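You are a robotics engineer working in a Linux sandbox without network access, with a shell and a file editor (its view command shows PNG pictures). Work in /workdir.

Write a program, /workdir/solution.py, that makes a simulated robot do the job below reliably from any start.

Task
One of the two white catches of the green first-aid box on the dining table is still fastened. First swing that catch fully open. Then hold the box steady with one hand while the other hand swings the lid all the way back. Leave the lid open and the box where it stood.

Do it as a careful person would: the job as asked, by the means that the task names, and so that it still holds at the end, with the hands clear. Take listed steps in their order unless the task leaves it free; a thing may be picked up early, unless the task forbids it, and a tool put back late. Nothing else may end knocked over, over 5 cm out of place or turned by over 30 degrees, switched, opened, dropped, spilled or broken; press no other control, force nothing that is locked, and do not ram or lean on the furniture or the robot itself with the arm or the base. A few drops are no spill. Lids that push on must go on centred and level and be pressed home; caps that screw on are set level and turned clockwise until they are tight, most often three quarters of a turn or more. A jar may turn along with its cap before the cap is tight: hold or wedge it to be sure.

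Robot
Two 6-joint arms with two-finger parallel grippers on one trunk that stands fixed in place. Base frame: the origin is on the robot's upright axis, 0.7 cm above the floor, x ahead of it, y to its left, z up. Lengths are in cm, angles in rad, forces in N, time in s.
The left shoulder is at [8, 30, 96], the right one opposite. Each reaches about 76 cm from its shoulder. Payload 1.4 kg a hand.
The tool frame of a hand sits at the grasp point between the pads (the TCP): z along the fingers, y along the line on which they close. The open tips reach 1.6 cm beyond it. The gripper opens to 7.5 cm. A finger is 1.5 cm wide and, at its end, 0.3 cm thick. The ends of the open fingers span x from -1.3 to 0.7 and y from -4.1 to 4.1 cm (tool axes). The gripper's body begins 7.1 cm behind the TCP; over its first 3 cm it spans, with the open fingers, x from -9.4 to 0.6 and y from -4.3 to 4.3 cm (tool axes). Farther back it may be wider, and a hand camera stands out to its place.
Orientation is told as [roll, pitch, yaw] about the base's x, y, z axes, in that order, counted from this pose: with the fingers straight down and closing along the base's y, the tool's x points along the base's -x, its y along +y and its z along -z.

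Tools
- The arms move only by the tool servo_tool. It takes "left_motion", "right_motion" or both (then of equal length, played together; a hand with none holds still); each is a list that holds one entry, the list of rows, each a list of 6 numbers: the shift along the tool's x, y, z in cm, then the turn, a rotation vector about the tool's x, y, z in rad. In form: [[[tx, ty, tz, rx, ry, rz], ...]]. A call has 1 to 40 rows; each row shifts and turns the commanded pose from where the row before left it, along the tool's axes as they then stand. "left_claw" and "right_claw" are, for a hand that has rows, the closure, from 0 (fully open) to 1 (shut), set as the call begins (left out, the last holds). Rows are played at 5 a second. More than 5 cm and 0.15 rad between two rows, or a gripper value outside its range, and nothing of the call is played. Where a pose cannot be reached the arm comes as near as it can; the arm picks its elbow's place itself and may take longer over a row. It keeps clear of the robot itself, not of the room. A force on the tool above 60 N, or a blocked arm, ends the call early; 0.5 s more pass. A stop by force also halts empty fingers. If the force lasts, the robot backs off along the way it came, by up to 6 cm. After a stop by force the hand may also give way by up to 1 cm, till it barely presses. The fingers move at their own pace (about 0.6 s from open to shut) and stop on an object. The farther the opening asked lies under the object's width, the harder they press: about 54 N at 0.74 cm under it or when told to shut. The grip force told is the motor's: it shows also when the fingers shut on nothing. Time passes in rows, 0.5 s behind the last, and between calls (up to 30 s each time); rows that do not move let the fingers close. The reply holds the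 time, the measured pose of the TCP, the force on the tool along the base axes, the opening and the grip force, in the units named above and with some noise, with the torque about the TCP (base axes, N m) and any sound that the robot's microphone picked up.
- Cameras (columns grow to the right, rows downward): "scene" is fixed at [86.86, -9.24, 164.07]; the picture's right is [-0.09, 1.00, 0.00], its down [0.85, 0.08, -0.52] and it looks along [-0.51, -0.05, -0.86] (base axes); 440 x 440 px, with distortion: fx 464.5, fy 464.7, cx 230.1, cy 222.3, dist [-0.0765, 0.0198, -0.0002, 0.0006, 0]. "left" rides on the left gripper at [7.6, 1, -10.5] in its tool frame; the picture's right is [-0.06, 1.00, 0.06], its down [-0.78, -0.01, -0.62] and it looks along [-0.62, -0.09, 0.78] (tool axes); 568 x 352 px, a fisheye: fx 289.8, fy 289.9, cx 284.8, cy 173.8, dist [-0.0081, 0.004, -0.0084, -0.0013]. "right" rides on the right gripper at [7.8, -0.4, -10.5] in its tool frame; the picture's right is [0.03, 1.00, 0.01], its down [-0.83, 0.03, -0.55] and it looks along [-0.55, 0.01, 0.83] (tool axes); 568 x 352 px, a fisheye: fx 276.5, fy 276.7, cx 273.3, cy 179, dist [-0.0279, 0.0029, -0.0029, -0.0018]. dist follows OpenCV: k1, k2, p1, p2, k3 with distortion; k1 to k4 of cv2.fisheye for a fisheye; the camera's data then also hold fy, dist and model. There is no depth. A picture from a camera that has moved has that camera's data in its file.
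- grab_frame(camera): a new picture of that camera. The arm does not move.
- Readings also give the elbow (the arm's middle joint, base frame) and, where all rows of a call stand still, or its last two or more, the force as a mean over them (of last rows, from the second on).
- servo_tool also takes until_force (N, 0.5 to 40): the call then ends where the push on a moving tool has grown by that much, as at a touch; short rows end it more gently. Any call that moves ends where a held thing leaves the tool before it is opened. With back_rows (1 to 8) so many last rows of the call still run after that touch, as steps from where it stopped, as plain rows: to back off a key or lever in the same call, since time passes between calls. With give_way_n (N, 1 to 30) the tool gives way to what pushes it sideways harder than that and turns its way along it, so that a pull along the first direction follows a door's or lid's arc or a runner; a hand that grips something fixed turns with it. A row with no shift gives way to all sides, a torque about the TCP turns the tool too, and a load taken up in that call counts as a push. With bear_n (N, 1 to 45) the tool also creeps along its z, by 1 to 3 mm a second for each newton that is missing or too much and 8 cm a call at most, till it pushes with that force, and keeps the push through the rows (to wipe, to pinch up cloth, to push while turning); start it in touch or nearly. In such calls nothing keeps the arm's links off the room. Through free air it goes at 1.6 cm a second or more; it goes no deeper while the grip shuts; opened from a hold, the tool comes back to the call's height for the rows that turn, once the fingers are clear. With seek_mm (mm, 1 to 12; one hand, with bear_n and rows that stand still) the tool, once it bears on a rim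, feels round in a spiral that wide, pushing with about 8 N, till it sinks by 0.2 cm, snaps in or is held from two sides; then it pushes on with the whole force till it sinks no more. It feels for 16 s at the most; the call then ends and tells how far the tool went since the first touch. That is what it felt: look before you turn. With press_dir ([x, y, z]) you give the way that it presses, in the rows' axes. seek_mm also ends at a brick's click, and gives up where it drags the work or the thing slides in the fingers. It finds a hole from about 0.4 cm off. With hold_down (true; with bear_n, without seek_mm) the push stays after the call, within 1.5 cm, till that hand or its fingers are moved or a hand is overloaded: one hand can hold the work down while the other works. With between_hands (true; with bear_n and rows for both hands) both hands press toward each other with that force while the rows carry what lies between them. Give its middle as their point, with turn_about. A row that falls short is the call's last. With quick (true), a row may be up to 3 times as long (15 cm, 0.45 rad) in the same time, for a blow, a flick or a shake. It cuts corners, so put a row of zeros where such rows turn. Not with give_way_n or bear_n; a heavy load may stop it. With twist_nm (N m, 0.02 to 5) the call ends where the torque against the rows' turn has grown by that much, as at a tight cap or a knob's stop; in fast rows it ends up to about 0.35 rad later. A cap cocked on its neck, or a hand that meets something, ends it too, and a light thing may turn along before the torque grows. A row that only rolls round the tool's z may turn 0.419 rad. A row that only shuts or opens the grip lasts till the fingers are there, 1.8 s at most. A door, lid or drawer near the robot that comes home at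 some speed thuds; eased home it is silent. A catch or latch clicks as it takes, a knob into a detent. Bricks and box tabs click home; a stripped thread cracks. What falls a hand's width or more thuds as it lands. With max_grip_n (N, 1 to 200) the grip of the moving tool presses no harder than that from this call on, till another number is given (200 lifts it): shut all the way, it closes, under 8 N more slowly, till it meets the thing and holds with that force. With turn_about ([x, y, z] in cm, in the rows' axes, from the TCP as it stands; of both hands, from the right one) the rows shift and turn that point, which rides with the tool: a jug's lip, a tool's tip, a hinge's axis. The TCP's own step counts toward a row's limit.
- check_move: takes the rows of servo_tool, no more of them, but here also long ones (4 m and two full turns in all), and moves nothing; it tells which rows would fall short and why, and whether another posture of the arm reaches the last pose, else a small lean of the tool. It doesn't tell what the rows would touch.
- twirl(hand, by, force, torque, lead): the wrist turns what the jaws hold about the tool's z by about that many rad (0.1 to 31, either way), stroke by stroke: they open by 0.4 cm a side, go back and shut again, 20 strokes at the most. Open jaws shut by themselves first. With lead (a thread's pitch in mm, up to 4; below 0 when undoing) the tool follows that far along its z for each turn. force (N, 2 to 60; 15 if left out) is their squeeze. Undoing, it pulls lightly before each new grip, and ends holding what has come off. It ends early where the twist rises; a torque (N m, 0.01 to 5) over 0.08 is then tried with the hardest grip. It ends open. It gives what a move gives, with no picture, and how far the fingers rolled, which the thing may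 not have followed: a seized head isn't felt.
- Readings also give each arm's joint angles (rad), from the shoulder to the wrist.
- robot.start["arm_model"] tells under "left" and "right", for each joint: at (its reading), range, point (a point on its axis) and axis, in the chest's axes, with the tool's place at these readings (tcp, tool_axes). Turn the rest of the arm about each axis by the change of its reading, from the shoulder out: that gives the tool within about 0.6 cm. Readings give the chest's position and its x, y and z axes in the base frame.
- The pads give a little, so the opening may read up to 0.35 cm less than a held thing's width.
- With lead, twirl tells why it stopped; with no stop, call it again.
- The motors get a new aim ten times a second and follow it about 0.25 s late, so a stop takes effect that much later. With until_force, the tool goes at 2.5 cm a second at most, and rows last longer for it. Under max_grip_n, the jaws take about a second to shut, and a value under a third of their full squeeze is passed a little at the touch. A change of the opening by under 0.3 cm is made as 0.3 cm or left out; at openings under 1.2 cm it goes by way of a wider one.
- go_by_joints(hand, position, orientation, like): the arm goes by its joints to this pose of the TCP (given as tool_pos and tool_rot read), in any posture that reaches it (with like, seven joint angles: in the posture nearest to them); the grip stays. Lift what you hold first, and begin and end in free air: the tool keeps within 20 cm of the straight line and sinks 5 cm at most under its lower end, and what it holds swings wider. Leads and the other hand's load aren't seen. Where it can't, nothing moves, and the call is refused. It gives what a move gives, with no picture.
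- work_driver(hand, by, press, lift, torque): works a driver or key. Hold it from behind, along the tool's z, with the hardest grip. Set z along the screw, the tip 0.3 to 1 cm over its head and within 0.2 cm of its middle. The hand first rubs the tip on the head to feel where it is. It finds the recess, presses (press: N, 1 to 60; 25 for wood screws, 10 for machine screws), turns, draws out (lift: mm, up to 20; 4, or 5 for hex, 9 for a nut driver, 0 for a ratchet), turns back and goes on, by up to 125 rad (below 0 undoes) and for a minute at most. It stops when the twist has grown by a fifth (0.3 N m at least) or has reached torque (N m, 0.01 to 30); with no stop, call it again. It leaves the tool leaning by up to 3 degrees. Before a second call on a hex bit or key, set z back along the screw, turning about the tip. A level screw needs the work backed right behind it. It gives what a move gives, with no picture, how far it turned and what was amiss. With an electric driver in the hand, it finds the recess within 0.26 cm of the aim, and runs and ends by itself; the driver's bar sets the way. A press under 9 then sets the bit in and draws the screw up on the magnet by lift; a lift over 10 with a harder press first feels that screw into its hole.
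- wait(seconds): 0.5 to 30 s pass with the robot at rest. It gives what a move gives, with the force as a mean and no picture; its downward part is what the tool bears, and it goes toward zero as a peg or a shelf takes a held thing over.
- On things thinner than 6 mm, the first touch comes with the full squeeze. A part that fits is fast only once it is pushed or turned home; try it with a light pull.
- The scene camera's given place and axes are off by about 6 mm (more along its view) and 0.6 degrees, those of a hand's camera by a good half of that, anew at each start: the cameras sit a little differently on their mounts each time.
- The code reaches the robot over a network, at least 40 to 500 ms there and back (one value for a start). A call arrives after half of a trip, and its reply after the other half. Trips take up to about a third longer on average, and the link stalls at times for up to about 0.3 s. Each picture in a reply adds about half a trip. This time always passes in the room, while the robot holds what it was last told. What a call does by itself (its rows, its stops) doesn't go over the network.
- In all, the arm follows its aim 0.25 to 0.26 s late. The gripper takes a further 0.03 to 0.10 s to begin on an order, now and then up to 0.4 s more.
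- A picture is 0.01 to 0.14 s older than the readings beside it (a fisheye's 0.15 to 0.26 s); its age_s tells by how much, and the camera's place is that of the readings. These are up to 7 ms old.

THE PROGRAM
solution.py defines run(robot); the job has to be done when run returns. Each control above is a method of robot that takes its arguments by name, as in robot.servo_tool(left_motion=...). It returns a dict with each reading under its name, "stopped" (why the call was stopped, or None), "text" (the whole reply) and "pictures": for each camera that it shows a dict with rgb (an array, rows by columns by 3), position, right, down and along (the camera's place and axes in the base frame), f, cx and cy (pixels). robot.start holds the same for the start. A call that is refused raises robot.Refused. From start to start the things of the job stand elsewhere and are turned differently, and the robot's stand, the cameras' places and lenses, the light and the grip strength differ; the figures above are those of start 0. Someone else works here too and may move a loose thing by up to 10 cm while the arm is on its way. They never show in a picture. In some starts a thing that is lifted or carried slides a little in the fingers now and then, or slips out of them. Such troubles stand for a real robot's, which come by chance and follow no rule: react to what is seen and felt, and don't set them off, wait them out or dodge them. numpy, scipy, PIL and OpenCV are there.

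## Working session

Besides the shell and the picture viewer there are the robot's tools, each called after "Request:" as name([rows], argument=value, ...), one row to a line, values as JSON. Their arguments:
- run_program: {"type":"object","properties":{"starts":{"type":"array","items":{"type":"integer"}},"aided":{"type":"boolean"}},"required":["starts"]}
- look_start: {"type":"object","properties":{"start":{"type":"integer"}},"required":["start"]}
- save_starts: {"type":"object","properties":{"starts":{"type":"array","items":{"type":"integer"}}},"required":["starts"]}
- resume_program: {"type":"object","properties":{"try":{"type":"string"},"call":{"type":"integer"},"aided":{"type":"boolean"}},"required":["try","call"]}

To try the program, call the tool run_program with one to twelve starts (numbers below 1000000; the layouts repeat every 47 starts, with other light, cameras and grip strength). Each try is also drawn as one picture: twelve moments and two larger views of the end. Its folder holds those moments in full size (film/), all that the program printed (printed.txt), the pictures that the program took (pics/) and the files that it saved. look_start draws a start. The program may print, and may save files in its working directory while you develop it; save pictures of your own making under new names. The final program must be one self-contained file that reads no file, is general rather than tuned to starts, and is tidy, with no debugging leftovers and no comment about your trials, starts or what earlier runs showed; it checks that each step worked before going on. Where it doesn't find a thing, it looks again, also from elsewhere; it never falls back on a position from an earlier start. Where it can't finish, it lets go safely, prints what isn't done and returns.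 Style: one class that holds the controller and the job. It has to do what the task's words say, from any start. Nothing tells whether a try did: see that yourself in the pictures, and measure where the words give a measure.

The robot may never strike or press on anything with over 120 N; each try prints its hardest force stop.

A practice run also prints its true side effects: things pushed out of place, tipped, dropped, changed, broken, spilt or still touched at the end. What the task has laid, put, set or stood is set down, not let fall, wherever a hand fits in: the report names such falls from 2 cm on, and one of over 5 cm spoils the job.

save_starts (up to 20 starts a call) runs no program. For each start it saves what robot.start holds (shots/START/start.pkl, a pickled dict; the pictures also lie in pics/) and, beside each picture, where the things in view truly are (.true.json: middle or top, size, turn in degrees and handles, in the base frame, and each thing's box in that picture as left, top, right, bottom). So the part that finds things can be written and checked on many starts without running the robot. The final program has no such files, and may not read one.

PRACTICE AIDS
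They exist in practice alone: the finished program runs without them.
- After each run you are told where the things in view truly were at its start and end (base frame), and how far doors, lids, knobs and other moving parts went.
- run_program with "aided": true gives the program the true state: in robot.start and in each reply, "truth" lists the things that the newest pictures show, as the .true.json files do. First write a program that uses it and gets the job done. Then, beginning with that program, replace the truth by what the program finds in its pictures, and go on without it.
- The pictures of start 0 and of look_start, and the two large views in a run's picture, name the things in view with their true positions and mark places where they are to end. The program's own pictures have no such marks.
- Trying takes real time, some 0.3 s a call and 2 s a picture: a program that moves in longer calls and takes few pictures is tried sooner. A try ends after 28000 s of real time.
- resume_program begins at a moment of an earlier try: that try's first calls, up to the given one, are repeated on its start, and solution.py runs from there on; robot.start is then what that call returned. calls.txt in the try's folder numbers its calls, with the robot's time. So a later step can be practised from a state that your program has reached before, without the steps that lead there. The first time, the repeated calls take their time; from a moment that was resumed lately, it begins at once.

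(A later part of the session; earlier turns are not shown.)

```bash
cd /workdir && ls && wc -l src/*.py dev/hooks.py && cat build.sh && cat src/a_geom.py
```

```text
__pycache__
build.sh
dev
pics
runs
shots
solution.py
src
src_bak021
src_bak025
start0
tab.py
  184 src/a_geom.py
  287 src/b_vision.py
  259 src/c_plan.py
  472 src/d_job.py
   89 dev/hooks.py
 1291 total
#!/bin/sh
cd /workdir; cat src/[a-d]_*.py > solution.py
[ "$1" = dev ] && cat dev/hooks.py >> solution.py
python3 -m py_compile solution.py && wc -l solution.py
"""Open the green first-aid box: unfasten its catch, then hold the box and swing the lid back.

Lengths are in cm, angles in rad, forces in N. The box frame has its origin on the table under
the middle of the box, u along its length, v toward its hinge and z up.
"""
import contextlib
import itertools
from collections import namedtuple

import cv2
import numpy as np
from numpy.linalg import inv, norm
from scipy.spatial.distance import cdist
from scipy.spatial.transform import Rotation

HANDS = ("left", "right")
SIDE = {"left": 1, "right": -1}
DEG = np.pi / 180
X_AXIS, Y_AXIS, Z_AXIS = np.eye(3)

# The arms, by their six moving joints.
JOINT_LOW = np.array([-2.58, -1.536, 0.242, -1.536, 0.035, -2.06])
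JOINT_HIGH = np.array([3.02, 2.06, 3.05, 1.536, 3.107, 2.06])
JOINT_STIFFNESS = np.array([80.0, 80, 80, 10, 10, 10])  # N m / rad
UPPER_ARM, FOREARM, WRIST_LINK, ELBOW_OFFSET = 26.4, 25.22, 7.39, 0.242
SHOULDER = np.array([6.0, 30, 96])
JOINT_FRICTION = np.array([3, 10, 9, 6, 5, 5]) / 1000  # how far the aims run ahead of moving joints, at least
FREE_LEAD = np.array([9, 32, 24, 22, 14, 14]) / 1000  # how far they may run ahead in free air,
LOADED_LEAD = np.array([12, 45, 40, 65, 65, 30]) / 1000  # with the lid in hand,
MOST_STRAIN = 0.32  # and when pressing
MOST_SPAN = 50.9  # from the shoulder to the end of the forearm
WRIST = np.array([-4.4, 0, -16.65])  # in the tool frame
TIP = np.array([0.1, 0, 1.6])
FULL_OPENING = 7.5
# A finger is straight on the camera's side and flares on the other: z, x of that edge, thickness.
FINGER = np.array([(-7.2, -9.4, 2.9), (-5.7, -7, 2.8), (-3.5, -4.5, 1.8), (-2.5, -3.4, 1.39), (-1.5, -2.68, 0.96),
                   (-0.5, -2.08, 0.69), (0.5, -1.39, 0.52), (1.3, -0.62, 0.38), (1.6, -0.3, 0.3)])
FINGER_FRONT, FINGER_FLARE = 0.65, 38 * DEG

# The box. Its state is three angles: left catch, right catch, lid.
HALF_LENGTH, HALF_DEPTH, RIM, LID_TOP = 12.5, 8.5, 7.0, 8.4
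HINGE = np.array([0, 8.7, 7.2])
CATCH_U = (-8.0, 8.0)
CAP_BACK = -8.0  # v of the edge with which a fastened catch overlaps the lid
TAB_WIDTH, TAB_THICKNESS, TAB_HEIGHT = 4.0, 0.6, 7.7
CATCH_OPEN, LID_OPEN = 90 * DEG, 100 * DEG
LID = 2
GREEN, WHITE = 1, 2


# ---------------------------------------------------------------- geometry

def unit(v):
    v = np.asarray(v, float)
    return v / norm(v, axis=-1, keepdims=True)


def turn(axis, angle=1.0):
    """Rotation matrices about an axis, for one angle or for an array of them."""
    vec = np.asarray(axis, float) * np.asarray(angle, float)[..., None]
    return Rotation.from_rotvec(vec.reshape(-1, 3)).as_matrix().reshape(vec.shape + (3,))


def rotvec(R):
    return Rotation.from_matrix(R).as_rotvec()


def pose(R=np.eye(3), p=(0, 0, 0)):
    p = np.asarray(p, float)
    T = np.zeros(np.broadcast_shapes(R.shape[:-2], p.shape[:-1]) + (4, 4))
    T[..., :3, :3], T[..., :3, 3], T[..., 3, 3] = R, p, 1
    return T


def place(R, target, point=TIP):
    """The tool pose of orientation R that puts a point of the tool on the target."""
    return pose(R, target - (R @ np.asarray(point, float)[..., None])[..., 0])


def shifted(T, shift):
    return pose(p=shift) @ T


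def backed(T, distance):
    return T @ pose(p=[0, 0, -distance])


def apply(T, points):
    points = np.asarray(points, float)
    if points.ndim == 1:
        return T[..., :3, :3] @ points + T[..., :3, 3]
    return points @ np.swapaxes(T[..., :3, :3], -1, -2) + T[..., None, :3, 3]


def vectors(*columns):
    return np.stack(np.broadcast_arrays(*columns), -1).astype(float)


def grid(*axes):
    return [a.ravel() for a in np.meshgrid(*axes, indexing="ij")]


def lid_frame(angle):
    return place(turn(-X_AXIS, angle), HINGE, HINGE)


def arc_angle(point):
    """The angle at which a point of the box frame stands about the lid's hinge."""
    return np.arctan2(point[2] - HINGE[2], HINGE[1] - point[1])


def catch_frame(angle):
    pivot = np.array([0, -8.93, 4.7])
    return place(turn(X_AXIS, angle), pivot, pivot)


# ---------------------------------------------------------------- the arm

def inverse_kinematics(hand, T):
    """Joint angles for tool poses, and how far each pose stretches the arm."""
    s = SIDE[hand]
    x, z = T[..., :3, 0], T[..., :3, 2]
    wrist = apply(T, WRIST) - SHOULDER * [1, s, 1]
    heading = np.arctan2(wrist[..., 1], wrist[..., 0])
    ahead = vectors(np.cos(heading), np.sin(heading), 0)
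    aside = np.arcsin(np.clip((z * np.cross(Z_AXIS, ahead)).sum(-1), -1, 1))
    dip = np.arctan2(-z[..., 2], (z * ahead).sum(-1))
    out = norm(wrist[..., :2], axis=-1) - 2 - WRIST_LINK * np.cos(dip)
    height = wrist[..., 2] + WRIST_LINK * np.sin(dip)
    span = np.hypot(out, height)
    a, b = UPPER_ARM, FOREARM
    rise = np.arctan2(height, out) + np.arccos(np.clip((a * a + span ** 2 - b * b) / (2 * a * span), -1, 1))
    elbow = ELBOW_OFFSET + np.arccos(np.clip((span ** 2 - a * a - b * b) / (2 * a * b), -1, 1))
    under = -ahead * np.sin(dip)[..., None] - Z_AXIS * np.cos(dip)[..., None]
    roll = np.arctan2((np.cross(under, x) * z).sum(-1), (under * x).sum(-1))
    return vectors(-s * heading, np.pi / 2 - rise, elbow, dip + rise - elbow, np.pi / 2 + s * aside, -s * roll), span


def forward_kinematics(hand, q):
    """The tool pose, and a point and the direction of each joint's axis."""
    s = SIDE[hand]
    q = np.moveaxis(np.asarray(q, float), -1, 0)[..., None]
    ahead = X_AXIS * np.cos(q[0]) - s * Y_AXIS * np.sin(q[0])
    across = np.cross(Z_AXIS, ahead)

    def raised(angle):
        return ahead * np.cos(angle) + Z_AXIS * np.sin(angle)

    rise, aside, roll = np.pi / 2 - q[1], s * (q[4] - np.pi / 2), -s * q[5]
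    dip = q[3] + q[2] - rise
    base = SHOULDER * [1, s, 1] + 0 * ahead
    shoulder = base + 2 * ahead
    elbow = shoulder + UPPER_ARM * raised(rise)
    knuckle = elbow + FOREARM * raised(rise - q[2] + ELBOW_OFFSET)
    wrist = knuckle + WRIST_LINK * raised(-dip)
    under = raised(-dip - np.pi / 2)
    z = raised(-dip) * np.cos(aside) + across * np.sin(aside)
    x = under * np.cos(roll) + np.cross(z, under) * np.sin(roll)
    points = np.stack([base, shoulder, elbow, knuckle, wrist, wrist], -2)
    axes = np.stack([0 * ahead - s * Z_AXIS, across, across, across, -s * under, -s * z], -2)
    return place(np.stack([x, np.cross(z, x), z], -1), wrist, WRIST), points, axes


def within_reach(hand, T):
    """Tool poses, pointed farther outward about their fingertips where they would overstretch the arm."""
    tip = apply(T, TIP)
    axis = unit(np.cross(tip - apply(T, WRIST), tip - SHOULDER * [1, SIDE[hand], 1]))
    for _ in range(8):
        excess = np.clip(inverse_kinematics(hand, T)[1] - MOST_SPAN, 0, 1)
        T = place(turn(axis, excess / 25) @ T[..., :3, :3], tip)
    return T


def tip_levers(hand, q):
    """How each joint shifts the fingertips, in cm / rad."""
    T, points, axes = forward_kinematics(hand, q)
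    return np.cross(axes, apply(T, TIP)[..., None, :] - points)


def joint_torques(hand, q, force):
    """The joint torques (N m) with which the fingertips exert a force."""
    return tip_levers(hand, q) @ force / 100
```

```bash
cd /workdir && cat src/c_plan.py
```

```text
# ---------------------------------------------------------------- planning

# Balls (x, y, z, radius) in the tool frame that cover the hand but for its fingertips.
HAND_BALLS = np.array(
    [(x, s * y, z, r) for s in (-1, 1) for x, y, z, r in
     [(-0.5, 2.6, -4.5, 1.2), (-4.2, 2.6, -4.5, 1.2), (-1.2, 3, -8.6, 2), (-4.4, 3, -8.6, 2), (-7.6, 3, -8.6, 2)]]
    + [(-4.4, 0, -12, 4), (-4.4, 0, -16.6, 4.5), (2, 0, -11.5, 1.5), (5, 0, -11.5, 1.5), (8.6, 0, -11.4, 2.4)])
# Balls that cover the arm: the joint at which their link begins, how far along the link and out from it, radius.
LINK_BALLS = np.array([(3, 6.4, 6, 3.8), (2, 25, 0, 5), (2, 20, 1, 4.6), (2, 15, 2.4, 3.6), (2, 10, 3.5, 3.6),
                       (2, 4, 3.5, 7), (1, 26.4, 0, 5.6), (1, 20, 0, 5), (1, 13, 0, 5), (1, 5, 0, 6)])
ARM_RADII = np.r_[HAND_BALLS[:, 3], LINK_BALLS[:, 3]]
FINGERTIPS = vectors(*grid([-1], [-3.5, 0, 3.5], [0.6, -2]))
CLUTTER_HEIGHT = 8.0  # room left under wrists and cameras for whatever else stands on the table
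PRY_FORCES = -np.array([(0, 1, 15), (0, 4, 24), (0, 7, 36), (0, 11, 45)])
SQUEEZE = 12
CATCH_STROKE = [(-8.7, 8.75), (-9.5, 8.5), (-10.3, 7.6), (-11.1, 6.6), (-11.5, 5.6), (-11.6, 4.6)]  # v, z of the tips
RIM_OPENING = 2.6
HANDY_PLACE = np.array([48.0, 0, 83])
UNFIT = 1000.0

# A grip on the lid's tab, in the shut lid's frame: the tool's orientation, how it turns against the lid
# over the swing, the spot on the tab, the point of the tool on it, and the tab's width between the pads.
Grip = namedtuple("Grip", "R spin spot pad width cost")
# A hold on the box: shut fingertips against a wall with this outward normal, then, from the lid
# angle crack on, the fingers over that wall's rim with this opening.
Hold = namedtuple("Hold", "brace normal crack rim opening cost")


def pick(options, index):
    return type(options)(*(field[index] for field in options))


def joined(*families):
    return type(families[0])(*map(np.concatenate, zip(*families)))


def cheapest(cost, most):
    return np.argsort(cost)[:min(most, (cost < UNFIT / 4).sum())]


def penalty(value, good, bad):
    """0 where a value is good, rising to 1 where it gets bad, and over UNFIT beyond that."""
    x = np.maximum((value - good) / (bad - good), 0)
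    return np.where(x > 1, UNFIT * x, x * x)


def hover(G):
    return shifted(backed(G, 4), 2.5 * Z_AXIS)


def lookout(hand):
    """A tool pose from which the hand's camera overlooks the table in front of the robot."""
    return pose(turn(Z_AXIS, -0.6 * SIDE[hand]) @ turn(Y_AXIS, np.pi - 0.4), [30, 14 * SIDE[hand], 104])


def arm_balls(hand, T, q):
    _, joints, axes = forward_kinematics(hand, q)
    link = LINK_BALLS[:, 0].astype(int)
    along = unit(joints[..., link + 1, :] - joints[..., link, :])
    links = joints[..., link, :] + LINK_BALLS[:, 1:2] * along + LINK_BALLS[:, 2:3] * np.cross(along, axes[..., link, :])
    return np.concatenate([apply(T, HAND_BALLS[:, :3]), links], -2)


def lid_clearance(balls, angle, radii=ARM_RADII):
    local = apply(lid_frame(-angle), balls) - (RIM + LID_TOP) / 2 * Z_AXIS
    gap = norm(np.maximum(np.abs(local) - [HALF_LENGTH, HALF_DEPTH, (LID_TOP - RIM) / 2], 0), axis=-1)
    return (gap - radii).min(-1)


def arm_clearance(balls, others, radii=ARM_RADII):
    gap = cdist(balls.reshape(-1, 3), others).reshape(*balls.shape[:-1], -1)
    return (gap - radii[:, None] - ARM_RADII).min((-1, -2))


def joint_margin(q):
    return np.minimum(q - JOINT_LOW, JOINT_HIGH - q).min(-1)


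def rate(hand, box, G, lid=0.0):
    """How awkward tool poses G (box frame) are; also their joint angles and the balls of the arm."""
    q, span = inverse_kinematics(hand, box @ G)
    world = arm_balls(hand, box @ G, q)
    balls = apply(inv(box), world)
    cost = (3 * penalty(span, 45, 50.7) + 2 * penalty(joint_margin(q), 0.35, 0.1)
            + penalty((world[..., 0] - ARM_RADII)[..., :len(HAND_BALLS)].min(-1), 21, 15)
            + penalty((balls[..., 2] - ARM_RADII)[..., 10:].min(-1), CLUTTER_HEIGHT + 3, CLUTTER_HEIGHT + 0.3)
            + penalty(lid_clearance(balls, lid), 2, 0.3))
    return cost, q, balls


def fingertip_corners(G):
    return apply(G, finger_sections(0, TIP[2:]).reshape(-1, 3))


def plan_press(box, u, v):
    """The hand and the pose that set the shut fingertips on the lid, right behind a place on it.

    The fingers part toward the box's front, and the front one stands a little higher than the other.
    """
    tilt, skew, lean, flip = grid(np.arange(14, 25, 2) * DEG, np.arange(-24, 25, 6) * DEG,
                                  np.arange(-50, 51, 5) * DEG, [0, np.pi])
    R = turn(Z_AXIS, skew) @ turn(-X_AXIS, tilt) @ turn(Y_AXIS, np.pi + lean) @ turn(Z_AXIS, flip)
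    corners = fingertip_corners(pose(R))
    lowest = corners[np.arange(len(R)), corners[..., 2].argmin(1)]
    G = pose(R, vectors(u - lowest[:, 0], v - corners[..., 1].min(1), LID_TOP - lowest[:, 2]))
    plans = []
    for hand in HANDS:
        cost, q, _ = rate(hand, box, G)
        torque = joint_torques(hand, q, box[:3, :3] @ PRY_FORCES[2])
        cost += (0.3 * rate(hand, box, hover(G))[0] + 6 * penalty(np.abs(torque[:, 3:]).max(1), 1.5, 7)
                 + penalty(joint_margin(q + torque / JOINT_STIFFNESS), 0.25, 0.05)
                 + penalty(np.abs(tilt - 16 * DEG), 0, 9 * DEG) + 2 * penalty(np.abs(skew), 0, 25 * DEG)
                 + penalty(np.abs(lean), 0, 51 * DEG))
        plans += [(cost[i], hand, G[i]) for i in cheapest(cost, 1)]
    return min(plans, key=lambda plan: plan[0])[1:] if plans else None


def end_grips():
    """Grips across the tab's length, in which the tab can pivot between the pads as the lid swings.

    The hand leans over the lid by an angle that goes from first to last (below 0: out in front of it),
    and along the box by slant; flip is 1 with the camera on the side of the lid's top, else -1.
    """
    ways = [(first, last, 0, flip) for flip, low, high in ((1, -160, 44), (-1, -195, 0))
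            for first in range(-76, high + 1, 4) for last in range(first, low - 1, -10)]
    ways += [(first, last, slant, 1) for slant in (-24, -16, -8, 8, 16, 24)
             for first in range(0, 45, 4) for last in range(first, -17, -4)]
    first, last, slant, flip = (np.array(ways) * [DEG, DEG, DEG, 1]).T
    R = turn(-X_AXIS, first) @ turn(Y_AXIS, np.pi + slant) @ turn(Z_AXIS, flip * np.pi / 2)
    edge = np.clip(first + (flip < 0) * FINGER_FLARE, 0, 1)
    stand_off = np.maximum(1.05, (0.75 + 0.7 * np.sin(edge)) / np.cos(edge))
    depth = np.minimum(0.8, 0.95 - TAB_WIDTH / 2 * np.abs(np.sin(slant))) - 0.3 * np.sin(edge)
    cost = 2 * ((last - first) / LID_OPEN) ** 2 + (4 * np.abs(slant) + 4 * penalty(np.abs(slant), 8 * DEG, 25 * DEG)) + 2 * penalty(edge, 15 * DEG, 46 * DEG)
    return Grip(R, vectors(first - last, 0, 0), vectors(0, -HALF_DEPTH - stand_off, TAB_HEIGHT),
                vectors(0, 0, depth), np.full(len(R), TAB_WIDTH), cost)


def face_grips():
    """Grips across the tab's thickness; the hand comes from the front (bearing 0) or from a side."""
    flip, bearing, dip, swerve, last_dip = grid([-1, 1], np.arange(-50, 91, 10) * DEG, np.arange(35, 46, 5) * DEG,
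                                                np.arange(-40, 41, 20) * DEG, np.arange(-30, 31, 15) * DEG)

    def orientation(bearing, dip):
        return turn(Z_AXIS, -flip * bearing) @ turn(-X_AXIS, np.pi / 2 + dip) @ turn(Z_AXIS, (1 + flip) * np.pi / 2)

    R = orientation(bearing, dip)
    spin = rotvec(orientation(np.clip(bearing + swerve, -50 * DEG, 90 * DEG), last_dip) @ inv(R))
    cost = (2 * (norm(spin, axis=1) / 1.2) ** 2 + 3 * penalty(dip, 15 * DEG, 46 * DEG)
            + penalty(np.abs(last_dip), 0, 31 * DEG))
    aside = np.sin(bearing)
    bite = 0.45 + 0.45 * aside ** 2
    stand_off = 0.15 + 0.22 * aside ** 2 + bite * np.cos(bearing) + FINGER_FRONT * np.abs(aside)
    return Grip(R, spin, vectors(-0.6 * flip * aside, -HALF_DEPTH - stand_off, TAB_HEIGHT), vectors(0, 0, TIP[2] - bite),
                TAB_THICKNESS / np.cos(dip) + 2 * bite * np.tan(dip), cost)


def tab_pose(grip, angle):
    """The tool pose (box frame) of a grip on the tab, with the lid at that angle."""
    return lid_frame(angle) @ place(turn(grip.spin, min(angle / LID_OPEN, 1)) @ grip.R, grip.spot, grip.pad)


def finger_points(G, opening):
    return apply(G, finger_sections(opening, np.linspace(1.6, -5.7, 20)).reshape(-1, 3))


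def wall_holds(end, rim, opening, cost):
    """Holds with these poses on the rim of an end wall, each with its brace and the lid angle that it needs."""
    points = finger_points(rim, opening)
    elevation = np.arctan2(points[..., 2] + 0.8 - RIM, HALF_DEPTH - points[..., 1])
    crack = np.where(np.abs(points[..., 0]) < HALF_LENGTH, elevation, 0).max(1)
    normal = vectors(end, 0, 0)
    nearest = (finger_points(rim, 0)[..., 0] * end[:, None]).min(1)
    brace = shifted(rim, vectors(end * (HALF_LENGTH - nearest), 0, RIM - 1.2 - apply(rim, TIP)[:, 2]))
    return Hold(brace, normal, crack, rim, np.full(len(rim), opening), cost + 8 * penalty(crack, 8 * DEG, 52 * DEG))


def pinching_holds():
    """The fingers pinch the wall; the hand tilts outward, clear of the lid, and may lean along the wall."""
    end, v, tilt, lean, flip = grid([-1, 1], np.arange(-6, 5, 2), np.arange(35, 56, 5) * DEG,
                                    np.arange(-50, 51, 10) * DEG, [-1, 1])
    R = turn(Y_AXIS, end * tilt) @ turn(X_AXIS, np.pi + lean) @ turn(Z_AXIS, flip * np.pi / 2)
    rim = place(R, vectors(end * (HALF_LENGTH - 0.5), v, RIM - 0.6 - 0.55 * np.tan(tilt)))
    return wall_holds(end, rim, RIM_OPENING, 3 * penalty(tilt, 33 * DEG, 61 * DEG) + (lean / (60 * DEG)) ** 2)


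def pressing_holds():
    """The shut fingers lie across the wall's rim and press the box down on the table, where a pinch is out of reach."""
    end, v, tilt, lean, roll = grid([-1, 1], np.arange(-6, 5, 2), np.arange(35, 76, 10) * DEG,
                                    np.arange(-60, 61, 10) * DEG, np.arange(0, 360, 20) * DEG)
    R = turn(Y_AXIS, end * tilt) @ turn(X_AXIS, np.pi + lean) @ turn(Z_AXIS, roll)
    points = finger_points(place(R, np.zeros(3)), 0)
    outward = points[..., 0] * end[:, None]
    on_rim, beyond = (np.where(outward > distance, points[..., 2], 9).min(1) for distance in (0.8, 1.8))
    rim = place(R, vectors(end * (HALF_LENGTH - 1.0), v, RIM - on_rim))
    return wall_holds(end, rim, 0, 4 + 3 * penalty(np.abs(beyond - on_rim), 0.2, 0.7) + (lean / (60 * DEG)) ** 2)


def plan_swings(hand, box, angles):
    """The best feasible grips for a hand to carry the tab through the lid's arc, and the arm's balls on it."""
    grips = joined(end_grips(), face_grips())
    G = np.stack([tab_pose(grips, angle) for angle in angles], 1)
    cost, q, balls = rate(hand, box, G, angles)
    cost = (grips.cost + cost.max(1) + cost.mean(1) + penalty(np.abs(np.diff(q, axis=1)).max((1, 2)), 0.3, 0.7)
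            + 0.3 * rate(hand, box, hover(G[:, 0]))[0] + 0.3 * rate(hand, box, backed(G[:, -1], 4), LID_OPEN)[0])
    keep = cheapest(cost, 300)
    return pick(grips._replace(cost=cost), keep), balls[keep]


def plan_holds(hand, box, angles):
    """The best feasible holds for a hand, and the arm's balls in them."""
    for holds in (pinching_holds(), pressing_holds()):
        cost, _, balls = rate(hand, box, holds.rim)
        swept = np.min([lid_clearance(balls, angle) for angle in angles], axis=0)
        hover_cost, _, hover_balls = rate(hand, box, hover(holds.brace))
        cost += holds.cost + penalty(swept, 1.5, 0.2) + 0.3 * rate(hand, box, holds.brace)[0] + 0.3 * hover_cost
        for i in cheapest(cost, 80):
            yield pick(holds._replace(cost=cost), i), balls[i], hover_balls[i]


def plan_lid(box):
    """Which hand swings the lid with what grip, and how the other one holds the box."""
    angles = np.linspace(0, LID_OPEN, 11)
    plans = []
    for swinger, holder in itertools.permutations(HANDS):
        grips, swing_balls = plan_swings(swinger, box, angles)
        for hold, hold_balls, hover_balls in plan_holds(holder, box, angles) if len(swing_balls) else ():
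            gap = np.c_[arm_clearance(swing_balls[:, ::2], hold_balls), arm_clearance(swing_balls[:, 0], hover_balls)]
            cost = hold.cost + grips.cost + 4 * penalty(gap.min(1), 8, 3.5)
            plans += [(cost[i], swinger, pick(grips, i), holder, hold) for i in cheapest(cost, 1)]
    return min(plans, key=lambda plan: plan[0])[1:] if plans else None


def travel_shortfalls(hand, box, lid, q, other_balls):
    """By how much an arm at joint angles q comes too near the table, the lid, the trunk, the other arm, its limits."""
    T = forward_kinematics(hand, q)[0]
    arm = arm_balls(hand, T, q)
    balls, radii = np.concatenate([apply(T, FINGERTIPS), arm], -2), np.r_[np.ones(len(FINGERTIPS)), ARM_RADII]
    local = apply(inv(box), balls)
    return np.maximum(0, vectors(LID_TOP + 3 - (local[..., 2] - radii).min(-1), 4 - lid_clearance(local, lid, radii),
                                 15 - (arm[..., 0] - ARM_RADII)[..., :len(HAND_BALLS)].min(-1),
                                 5 - arm_clearance(balls, other_balls, radii), 20 * (0.15 - joint_margin(q))))


def plan_travel(hand, box, lid, start, goal, other_balls):
    """Tool poses (base frame) from start to goal, joint by joint, bent round what is in the way; None if that fails."""
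    first, last = inverse_kinematics(hand, within_reach(hand, np.array([start, goal])))[0]
    share = np.linspace(0, 1, 33)[:, None]
    share -= 0.08 * np.sin(2 * np.pi * share)
    waves = np.sin(np.pi * share * [1, 2, 3, 4]) / [1, 2, 4, 6]
    low = np.where(np.arange(6) == 2, min(first[2], last[2], 0.6), JOINT_LOW)
    path, random = first + share * (last - first), np.random.default_rng(0)
    for spread in 0.5 * 0.8 ** np.arange(14):
        bends = np.r_[np.zeros((1, 4, 6)), random.normal(0, spread, (100, 4, 6))]
        paths = np.clip(path + waves @ bends, low, JOINT_HIGH)
        shortfalls = travel_shortfalls(hand, box, lid, paths, other_balls)
        best = ((shortfalls ** 2).sum((1, 2)) + 30 * (np.diff(paths, axis=1) ** 2).sum((1, 2))).argmin()
        path, shortfall = paths[best], shortfalls[best]
    if (shortfall < np.maximum(shortfall[[0, -1]].max(0) + 0.5, 1.5)).all():
        return forward_kinematics(hand, path[1:])[0]
```

```bash
cd /workdir && cat src/d_job.py
```

```text
# ---------------------------------------------------------------- the job

def motion_rows(start, path, step):
    """servo_tool rows that lead from a pose through the poses of a path."""
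    rows = []
    for goal in path:
        spin, shift = rotvec(start[:3, :3].T @ goal[:3, :3]), goal[:3, 3] - start[:3, 3]
        share = np.linspace(0, 1, 2 + int(max(norm(shift) / step, norm(spin) / 0.14)))
        poses = pose(start[:3, :3] @ turn(spin, share), start[:3, 3] + share[:, None] * shift)
        steps = inv(poses[:-1]) @ poses[1:]
        rows += np.c_[steps[:, :3, 3], rotvec(steps[:, :3, :3])].tolist()
        start = goal
    return rows


def displacement(box, other):
    """How far the box's corners lie apart in two poses, at most."""
    corners = vectors(*grid([-HALF_LENGTH, HALF_LENGTH], [-HALF_DEPTH, HALF_DEPTH], [0]))
    return norm(apply(box, corners) - apply(other, corners), axis=1).max()


def require(condition, trouble):
    if not condition:
        raise RuntimeError(trouble)


class FirstAidOpener:
    """Drives the two soft arms by their cameras, and does the job with them."""

    def __init__(self, robot):
        self.robot = robot
        self.troubles = (RuntimeError, robot.Refused)
        self.reading = robot.start
        self.aim = {hand: self.measured(hand) for hand in HANDS}
        self.rest_pose = {hand: shifted(self.aim[hand], [-5, 9 * SIDE[hand], 7]) for hand in HANDS}
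        self.mount = {}
        for hand in HANDS:
            picture = robot.start["pictures"][hand]
            self.mount[hand] = camera_mount(picture, inv(self.aim[hand]) @ camera_pose(picture))
        # Where a hand truly is, against its readings: a shift (base frame) and a turn (tool frame).
        self.error = {hand: (np.zeros(3), np.eye(3)) for hand in HANDS}
        self.at_box = []
        self.tab_grips = {}
        self.box = self.origin = None
        self.state = np.zeros(3)

    # ---- readings

    def measured(self, hand):
        R = Rotation.from_euler("xyz", self.reading[f"{hand}_tool_rot"]).as_matrix() @ np.diag([-1.0, 1, -1])
        return pose(R, self.reading[f"{hand}_tool_pos"])

    def opening(self, hand):
        return self.reading[f"{hand}_grip_width"]

    def holds(self, hand):
        return self.opening(hand) > 0.25 and abs(self.reading[f"{hand}_gripper_force"]) > 3

    def balls(self, hand):
        T = self.measured(hand)
        return arm_balls(hand, T, inverse_kinematics(hand, T)[0])

    def corrected(self, hand):
        shift, twist = self.error[hand]
        return shifted(self.measured(hand) @ pose(twist), shift)

    def where(self, hand):
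        """The hand's true pose in the box frame."""
        return inv(self.box) @ self.corrected(hand)

    def as_read(self, hand, G):
        """What the readings tell when the hand truly is at G of the box frame."""
        shift, twist = self.error[hand]
        return within_reach(hand, shifted(self.box @ G, -shift) @ pose(twist.T))

    def miss(self, hand, G):
        return apply(self.where(hand), TIP) - apply(G, TIP)

    # ---- motion

    def play(self, paths, step=1.0, rest=1, **options):
        """Lead the aims of one or both hands along their paths (base frame); False if a grip gave on the way."""
        rows = {hand: motion_rows(self.aim[hand], path, step) for hand, path in paths.items()}
        count = max(map(len, rows.values())) + rest
        rows = {hand: own + [[0.0] * 6] * (count - len(own)) for hand, own in rows.items()}
        for first in range(0, count, 40):
            chunk = {hand: own[first:first + 40] for hand, own in rows.items()}
            self.reading = self.robot.servo_tool(**{f"{hand}_motion": [own] for hand, own in chunk.items()}, **options)
            stop = self.reading["stopped"]
            if stop:
                self.aim = {hand: self.measured(hand) for hand in HANDS}
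                require("left the tool" in stop, stop)
                return False
            for hand, own in chunk.items():
                for row in own:
                    self.aim[hand] = self.aim[hand] @ pose(turn(row[3:]), row[:3])
                if f"{hand} hand out of reach" in self.reading["text"]:
                    self.aim[hand] = self.measured(hand)
        return True

    def grip(self, hand, opening, force=200, rest=3):
        self.play({hand: []}, rest=rest, max_grip_n=force, **{f"{hand}_claw": max(0, 1 - opening / FULL_OPENING)})

    def squeeze(self, hand):
        """Shut the fingers gently, and let what they hold settle between them."""
        self.grip(hand, 0, SQUEEZE)
        self.play({hand: []}, rest=3)

    def lead(self, hand):
        """The arm's joint angles, and how far their aims are ahead of them."""
        q, aim = inverse_kinematics(hand, np.array([self.measured(hand), self.aim[hand]]))[0]
        return q, aim - q

    def travel(self, hand, goal, opening=FULL_OPENING):
        other, = set(HANDS) - {hand}
        if (np.abs(self.lead(hand)[1]) > 2 * FREE_LEAD).any():
            self.aim[hand] = self.measured(hand)
        box = pose(p=HANDY_PLACE - LID_TOP * Z_AXIS) if self.box is None else self.box
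        path = plan_travel(hand, box, self.state[LID], self.aim[hand], goal, self.balls(other))
        require(path is not None, f"there is no free way for the {hand} arm")
        self.play({hand: path}, step=3, rest=3, max_grip_n=200, **{f"{hand}_claw": 1 - opening / FULL_OPENING})
        require(norm(apply(self.measured(hand), TIP) - apply(goal, TIP)) < 4, f"the {hand} arm stops on its way")

    def aims_for(self, hand, path, most_lead=FREE_LEAD):
        """Aims for a path (box frame), with the lead that each joint needs against friction and sag."""
        q, lead = self.lead(hand)
        lead, aims = np.clip(lead, -most_lead, most_lead), []
        bounds = np.minimum(lead, -JOINT_FRICTION), np.maximum(lead, JOINT_FRICTION)
        for goal in inverse_kinematics(hand, self.as_read(hand, np.array(path)))[0]:
            lead = np.clip(lead + 4 * (goal - q), *bounds)
            aims.append(np.clip(goal + lead, JOINT_LOW + 0.01, JOINT_HIGH - 0.01))
            q = goal
        return forward_kinematics(hand, aims)[0]

    def move(self, hand, *path, step=1.0):
        return self.play({hand: self.aims_for(hand, path)}, step)

    def settle(self, hand, G, tolerance=0.12, nudges=6):
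        """Move to a pose, then nudge the joints that shift the fingertips best till they are there."""
        self.move(hand, G)
        for _ in range(nudges):
            miss = self.box[:3, :3] @ self.miss(hand, G)
            if norm(miss) < tolerance:
                break
            q, lead = self.lead(hand)
            levers = tip_levers(hand, q)
            lead -= 1.5 * levers @ np.linalg.solve(levers.T @ levers + 9 * np.eye(3), miss)
            self.play({hand: [forward_kinematics(hand, q + np.clip(lead, -2 * FREE_LEAD, 2 * FREE_LEAD))[0]]}, step=0.5)

    def approach(self, hand, G, tolerance):
        """Bring the fingertips to a pose, and check by the hand's camera that they got there."""
        for _ in range(3):
            self.settle(hand, G, tolerance * 0.6)
            self.locate(hand)
            if norm(self.miss(hand, G)) < tolerance:
                return
        require(norm(self.miss(hand, G)) < 2.5 * tolerance, f"the {hand} hand does not get to its place")

    def arrive(self, hand, G, opening=FULL_OPENING, joint=None):
        """Travel to a pose over the box, and check that the box is still there."""
        self.at_box.append(hand)
        self.travel(hand, self.as_read(hand, G), opening)
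        expected = self.box
        self.track_box()
        if displacement(self.box, expected) > 2:
            self.box = expected
            raise RuntimeError("the box has been moved")
        self.locate(hand, joint, HAND_DOUBT)

    def press(self, hand, force, shift=(0, 0, 0)):
        """Aim beyond the hand's place, shifted or not, so that the joints' springs exert a force (box frame)."""
        q = inverse_kinematics(hand, shifted(self.measured(hand), shift))[0]
        strain = joint_torques(hand, q, self.box[:3, :3] @ force) / JOINT_STIFFNESS
        goal = q + strain / max(1, np.abs(strain).max() / MOST_STRAIN)
        steps = np.linspace(inverse_kinematics(hand, self.aim[hand])[0], goal, 5)[1:]
        self.play({hand: forward_kinematics(hand, steps)[0]}, step=1.5)

    def withdraw(self, hand):
        """Let go, draw the fingers clear and take the hand to its resting place."""
        if self.holds(hand):
            self.grip(hand, self.opening(hand) + (2.4 if hand in self.tab_grips else 1.6))
        here = self.where(hand)
        if self.tab_grips.pop(hand, None):
            here = shifted(here, -1.8 * lid_frame(self.state[LID])[:3, 1])
        self.move(hand, *[backed(here, distance) for distance in (0.2, 1, 2, 3)], hover(here))
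        self.travel(hand, self.rest_pose[hand], min(self.opening(hand), FULL_OPENING))
        self.at_box = [other for other in self.at_box if other != hand]

    def let_go(self):
        """Take the hands away after a trouble; a lid that is still held is laid down first."""
        for hand in 2 * self.at_box[::-1]:
            with contextlib.suppress(*self.troubles):
                if hand in self.tab_grips and self.holds(hand) and self.state[LID] < 90 * DEG:
                    self.carry_lid(hand, 0, 4 * DEG)
            with contextlib.suppress(*self.troubles):
                if hand in self.at_box:
                    self.withdraw(hand)

    # ---- looking

    def view(self, camera):
        """A new picture, with its colour maps, the pixels that the robot hides, and how well its pose is known."""
        picture = self.robot.grab_frame(camera=camera)["pictures"][camera]
        own_hand = (self.mount[camera], self.opening(camera)) if camera in HANDS else None
        into = inv(self.corrected(camera) @ self.mount[camera] if own_hand else camera_pose(picture))
        arms = []
        for hand in set(HANDS) - {camera}:
            tool = into @ self.corrected(hand)
            fingers = finger_sections(self.opening(hand), np.array([1, -0.5, -2.5])).mean(2).reshape(-1, 3)
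            arms += [(apply(tool @ inv(self.measured(hand)), self.balls(hand)), ARM_RADII),
                     (apply(tool, fingers), [0.3, 0.8, 1.5] * 2)]
        return dict(picture, maps=colour_maps(picture), hidden=hidden_pixels(picture, own_hand, arms),
                    slack=2.5 if own_hand else 1.2, doubt=HAND_DOUBT if own_hand else SCENE_DOUBT)

    def locate(self, hand, joint=None, doubt=NEAR_DOUBT):
        """Find the hand against the box by its camera, and with that the angle of a catch or of the lid."""
        view, guess = dict(self.view(hand), doubt=doubt), self.where(hand) @ self.mount[hand]
        best = (-1,)
        for reach, nudge in [(20, 0 * X_AXIS), (45, 0 * X_AXIS), *[(30, n) for n in 1.5 * np.r_[np.eye(3), -np.eye(3)]]]:
            C, state = fit(view, shifted(guess, nudge), self.state, [LID] if joint == LID else [], reach)
            best = max(best, (match(view, C, state), C, state), key=lambda found: found[0])
            if best[0] > 0.75:
                break
        _, C, state = best
        if joint not in (None, LID):
            angles, evidence = scan_angle(view, C, state, joint)
            state[joint] = angles[evidence.argmax()]
            C, state = fit(view, C, state, [joint], 8)
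        true, read = self.box @ C @ inv(self.mount[hand]), self.measured(hand)
        shift, twist = true[:3, 3] - read[:3, 3], read[:3, :3].T @ true[:3, :3]
        require(match(view, C, state) > 0.5 and norm(shift) < 5 and norm(rotvec(twist)) < 14 * DEG,
                f"the {hand} camera does not see the box where it should be")
        self.error[hand], self.state = (shift, twist), np.clip(state, 0, [CATCH_OPEN, CATCH_OPEN, LID_OPEN])

    def track_box(self):
        """Follow the box and its lid by the scene camera; False if it does not see them well."""
        quality, box, state = follow_box(self.view("scene"), self.box, self.state)
        if quality > 0.7:
            self.box, self.state[LID] = box, np.clip(state[LID], 0, LID_OPEN)
        return quality > 0.7

    def views(self):
        """Views of the table, one after the other: as things stand, with the arms aside, from each hand."""
        yield self.view("scene")
        for hand in HANDS:
            self.travel(hand, self.rest_pose[hand])
        yield self.view("scene")
        for hand in HANDS:
            self.travel(hand, lookout(hand))
            view = self.view(hand)
            self.travel(hand, self.rest_pose[hand])
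            yield view

    def find_box(self):
        """The box's pose and state, from the first view that shows them well."""
        for view in self.views():
            best = (0,) if self.box is None else follow_box(view, self.box, self.state)
            if best[0] < 0.85:
                farther = (0,) if self.box is None else follow_box(view, self.box, self.state, 45)
                best = max(best, farther, find_shut_box(view), key=lambda found: found[0])
            if best[0] > 0.7:
                return best[1:]
        raise RuntimeError("the first-aid box is not to be seen")

    def survey(self):
        """See how the box stands. Where someone has put the shut box elsewhere, that is its place from now on."""
        box, state = self.find_box()
        if self.box is None:
            self.origin = box
            self.state[:LID] = state[:LID] if state[:LID].min() == 0 else 0
        elif displacement(box, self.box) > 2:
            self.error = {hand: (np.zeros(3), np.eye(3)) for hand in HANDS}
            if state[LID] < 10 * DEG:
                self.origin = box
        self.box, self.state[LID] = box, np.clip(state[LID], 0, LID_OPEN)

    # ---- sliding the box

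    def draw_nearer(self):
        """Slide the shut box, under the fingertips, into easier reach."""
        plan, origin = plan_press(self.box, 0, 0), self.origin
        require(plan and self.state[LID] < 10 * DEG and displacement(self.box, origin) < 5, "the box is out of reach")
        hand, G = plan
        self.arrive(hand, hover(G))
        self.grip(hand, 0)
        self.approach(hand, shifted(G, 0.4 * Z_AXIS), 0.5)
        way = unit((HANDY_PLACE - self.box[:3, 3]) * [1, 1, 0])
        for push, distance in ((5, 0), (7, 0), (7, 2.5), (7, 2.5), (0, 0)):
            self.press(hand, -push * Z_AXIS, distance * way)
        self.withdraw(hand)
        self.survey()
        self.origin = origin

    def put_back(self):
        """Slide the open box, between both hands, back to where it stood."""
        for _ in range(4):
            if displacement(self.box, self.origin) < 1.2 or not all(map(self.holds, HANDS)):
                return
            change, share = inv(self.box) @ self.origin, np.linspace(0.1, 1, 15)
            way = pose(turn(rotvec(change[:3, :3]), share), np.outer(share, change[:3, 3]))
            self.play({hand: self.aims_for(hand, way @ self.where(hand), LOADED_LEAD) for hand in HANDS}, step=2)
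            self.box = self.origin
            self.track_box()

    # ---- the catch

    def pry_catch(self, hand, G, catch, force):
        """Pin the box down with one fingertip on its lid, and let the other finger push the catch off it."""
        self.grip(hand, 0)
        self.approach(hand, shifted(G, [0, 0.7, 1.2]), 0.4)
        self.approach(hand, shifted(G, [0, 0.25, 0.35]), 0.2)
        self.settle(hand, shifted(G, [0, 0.03, 0.05]), nudges=2)
        for push in (-5 * Z_AXIS, 0.6 * force, force):
            self.press(hand, push)
        self.grip(hand, 2.2)
        for push in (0.4 * force * Z_AXIS, 0 * force):
            self.press(hand, push)
        self.move(hand, shifted(self.where(hand), 1.5 * Z_AXIS), hover(G))
        self.grip(hand, FULL_OPENING)
        self.locate(hand, catch)

    def lower_catch(self, hand, G, catch):
        """Lead the shut fingertips down between the lid and the loose catch, which swings it to its stop."""
        arc = place(G[:3, :3], vectors(CATCH_U[catch], *np.transpose(CATCH_STROKE)))
        self.grip(hand, 0)
        self.approach(hand, shifted(arc[0], 0.6 * Z_AXIS), 0.3)
        self.settle(hand, arc[0], 0.2, nudges=3)
        self.move(hand, *arc[1:-1], step=0.5)
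        self.settle(hand, arc[-1], 0.25, nudges=1)
        self.move(hand, shifted(arc[-1], [0, 0.4, 4]), hover(G))
        self.grip(hand, FULL_OPENING)
        self.locate(hand, catch)

    def open_catch(self, catch):
        """Pry a catch loose and swing it down; False if the arm lacks the reach or the strength for it here."""
        plan = plan_press(self.box, CATCH_U[catch], CAP_BACK)
        if not plan:
            return False
        hand, G = plan
        self.arrive(hand, hover(G), joint=catch)
        for force in PRY_FORCES:
            if not self.catch_is_loose(catch):
                self.pry_catch(hand, G, catch, force)
        for stroke in range(3):
            if self.catch_is_loose(catch) and not (stroke and self.catch_is_open(catch)):
                self.lower_catch(hand, G, catch)
        self.withdraw(hand)
        return self.catch_is_loose(catch)

    # ---- the lid

    def take_tab(self, hand, grip):
        lid = lid_frame(self.state[LID])
        G = inv(lid) @ tab_pose(grip, self.state[LID])
        self.arrive(hand, lid @ shifted(hover(G), -Y_AXIS), grip.width + 2.2)
        for _ in range(2):
            self.approach(hand, lid @ shifted(G, [0, -1.3, 0.3]), 0.4)
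            self.approach(hand, lid @ G, 0.2)
            self.squeeze(hand)
            if self.holds(hand):
                self.tab_grips[hand] = grip
                return
            self.move(hand, shifted(self.where(hand), -1.8 * lid[:3, 1]))
            self.grip(hand, grip.width + 2.2)
            self.track_box()
            self.locate(hand)
        raise RuntimeError("the fingers do not get the lid's tab")

    def brace_box(self, hand, hold):
        self.arrive(hand, hover(hold.brace))
        self.grip(hand, 0)
        self.approach(hand, shifted(hold.brace, 0.8 * hold.normal), 0.4)
        self.move(hand, shifted(hold.brace, -0.4 * hold.normal), step=0.3)

    def pinch_wall(self, hand, hold):
        outside = shifted(backed(hold.rim, 2), 0.3 * hold.normal + 0.3 * Z_AXIS)
        for _ in range(2):
            self.move(hand, outside)
            self.grip(hand, hold.opening, rest=2)
            self.approach(hand, outside, 0.45)
            self.approach(hand, hold.rim, 0.35)
            self.squeeze(hand)
            if self.holds(hand):
                return
        raise RuntimeError("the fingers do not get the box's wall")

    def press_wall(self, hand, hold):
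        over = shifted(hold.rim, 0.5 * Z_AXIS)
        self.approach(hand, shifted(over, 2 * hold.normal), 0.35)
        self.settle(hand, over, 0.25, nudges=3)
        self.move(hand, shifted(hold.rim, -0.2 * Z_AXIS))
        for force in (4, 8):
            self.press(hand, -force * Z_AXIS)
        require(norm(self.miss(hand, hold.rim)) < 1.2, "the fingers do not come to rest on the box's wall")

    def carry_lid(self, hand, end, slack, holder=None, push=None):
        """Lead the tab along its arc in stages, each from where the scene camera sees it, till it is near the end."""
        grip, anchor = self.tab_grips[hand], self.box
        for _ in range(8):
            start = self.state[LID]
            if abs(end - start) < slack:
                return
            goal = np.clip(end, start - 22 * DEG, start + 22 * DEG)
            angles = np.linspace(start, goal, 3 + int(abs(goal - start) / (0.6 * DEG)))[1:]
            arc = [inv(self.box) @ anchor @ tab_pose(grip, angle) for angle in angles]
            paths = {hand: self.aims_for(hand, arc, LOADED_LEAD)}
            if holder:
                paths[holder] = shifted(self.aim[holder], np.outer(np.abs(angles - start), anchor[:3, :3] @ push))
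            self.play(paths, step=2)
            require(self.holds(hand), "the lid's tab has slipped out of the fingers")
            self.state[LID] = np.clip(arc_angle(apply(self.where(hand), grip.pad)) - arc_angle(grip.spot), 0, LID_OPEN)
            if self.track_box():
                gap = apply(tab_pose(grip, self.state[LID]), grip.pad) - apply(self.where(hand), grip.pad)
                self.error[hand] = self.error[hand][0] + self.box[:3, :3] @ gap, self.error[hand][1]
        raise RuntimeError("the lid does not follow the hand")

    def open_lid(self):
        """Swing the lid back while the other hand holds the box; False if the arms lack the reach for it here."""
        plan = plan_lid(self.box)
        if not plan:
            return False
        swinger, grip, holder, hold = plan
        self.take_tab(swinger, grip)
        self.brace_box(holder, hold)
        self.locate(swinger)
        self.carry_lid(swinger, max(hold.crack + 5 * DEG, self.state[LID]), 6 * DEG, holder, -hold.normal)
        (self.pinch_wall if hold.opening else self.press_wall)(holder, hold)
        self.carry_lid(swinger, LID_OPEN + 3 * DEG, 4.5 * DEG)
        self.put_back()
        self.withdraw(swinger)
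        self.withdraw(holder)
        return True

    # ---- the whole

    def catch_is_loose(self, catch):
        return self.state[catch] > 10 * DEG

    def catch_is_open(self, catch):
        return self.state[catch] > CATCH_OPEN - 6 * DEG

    def lid_is_open(self):
        return self.state[LID] > LID_OPEN - 4 * DEG

    def take_step(self):
        """Look at the box and do what comes next; False if nothing is left to do."""
        self.survey()
        if self.lid_is_open():
            return False
        catch = self.state[:LID].argmin()
        if not (self.open_lid() if self.catch_is_open(catch) else self.open_catch(catch)):
            self.draw_nearer()
        return True

    def do_job(self):
        for _ in range(9):
            try:
                if not self.take_step():
                    break
            except self.troubles as trouble:
                print(f"Letting go to look again: {trouble}.")
                self.let_go()
        checks = {"the catch is not fully open": all(map(self.catch_is_open, range(LID))),
                  "the lid is not all the way back": self.lid_is_open(),
                  "the box is not where it stood": self.box is None or displacement(self.box, self.origin) < 3,
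                  "a hand is not clear of the box": not self.at_box}
        undone = [fault for fault, fine in checks.items() if not fine]
        print("Not done: " + "; ".join(undone) + "." if undone else "Done: the catch and the lid are open.")


def run(robot):
    FirstAidOpener(robot).do_job()
```

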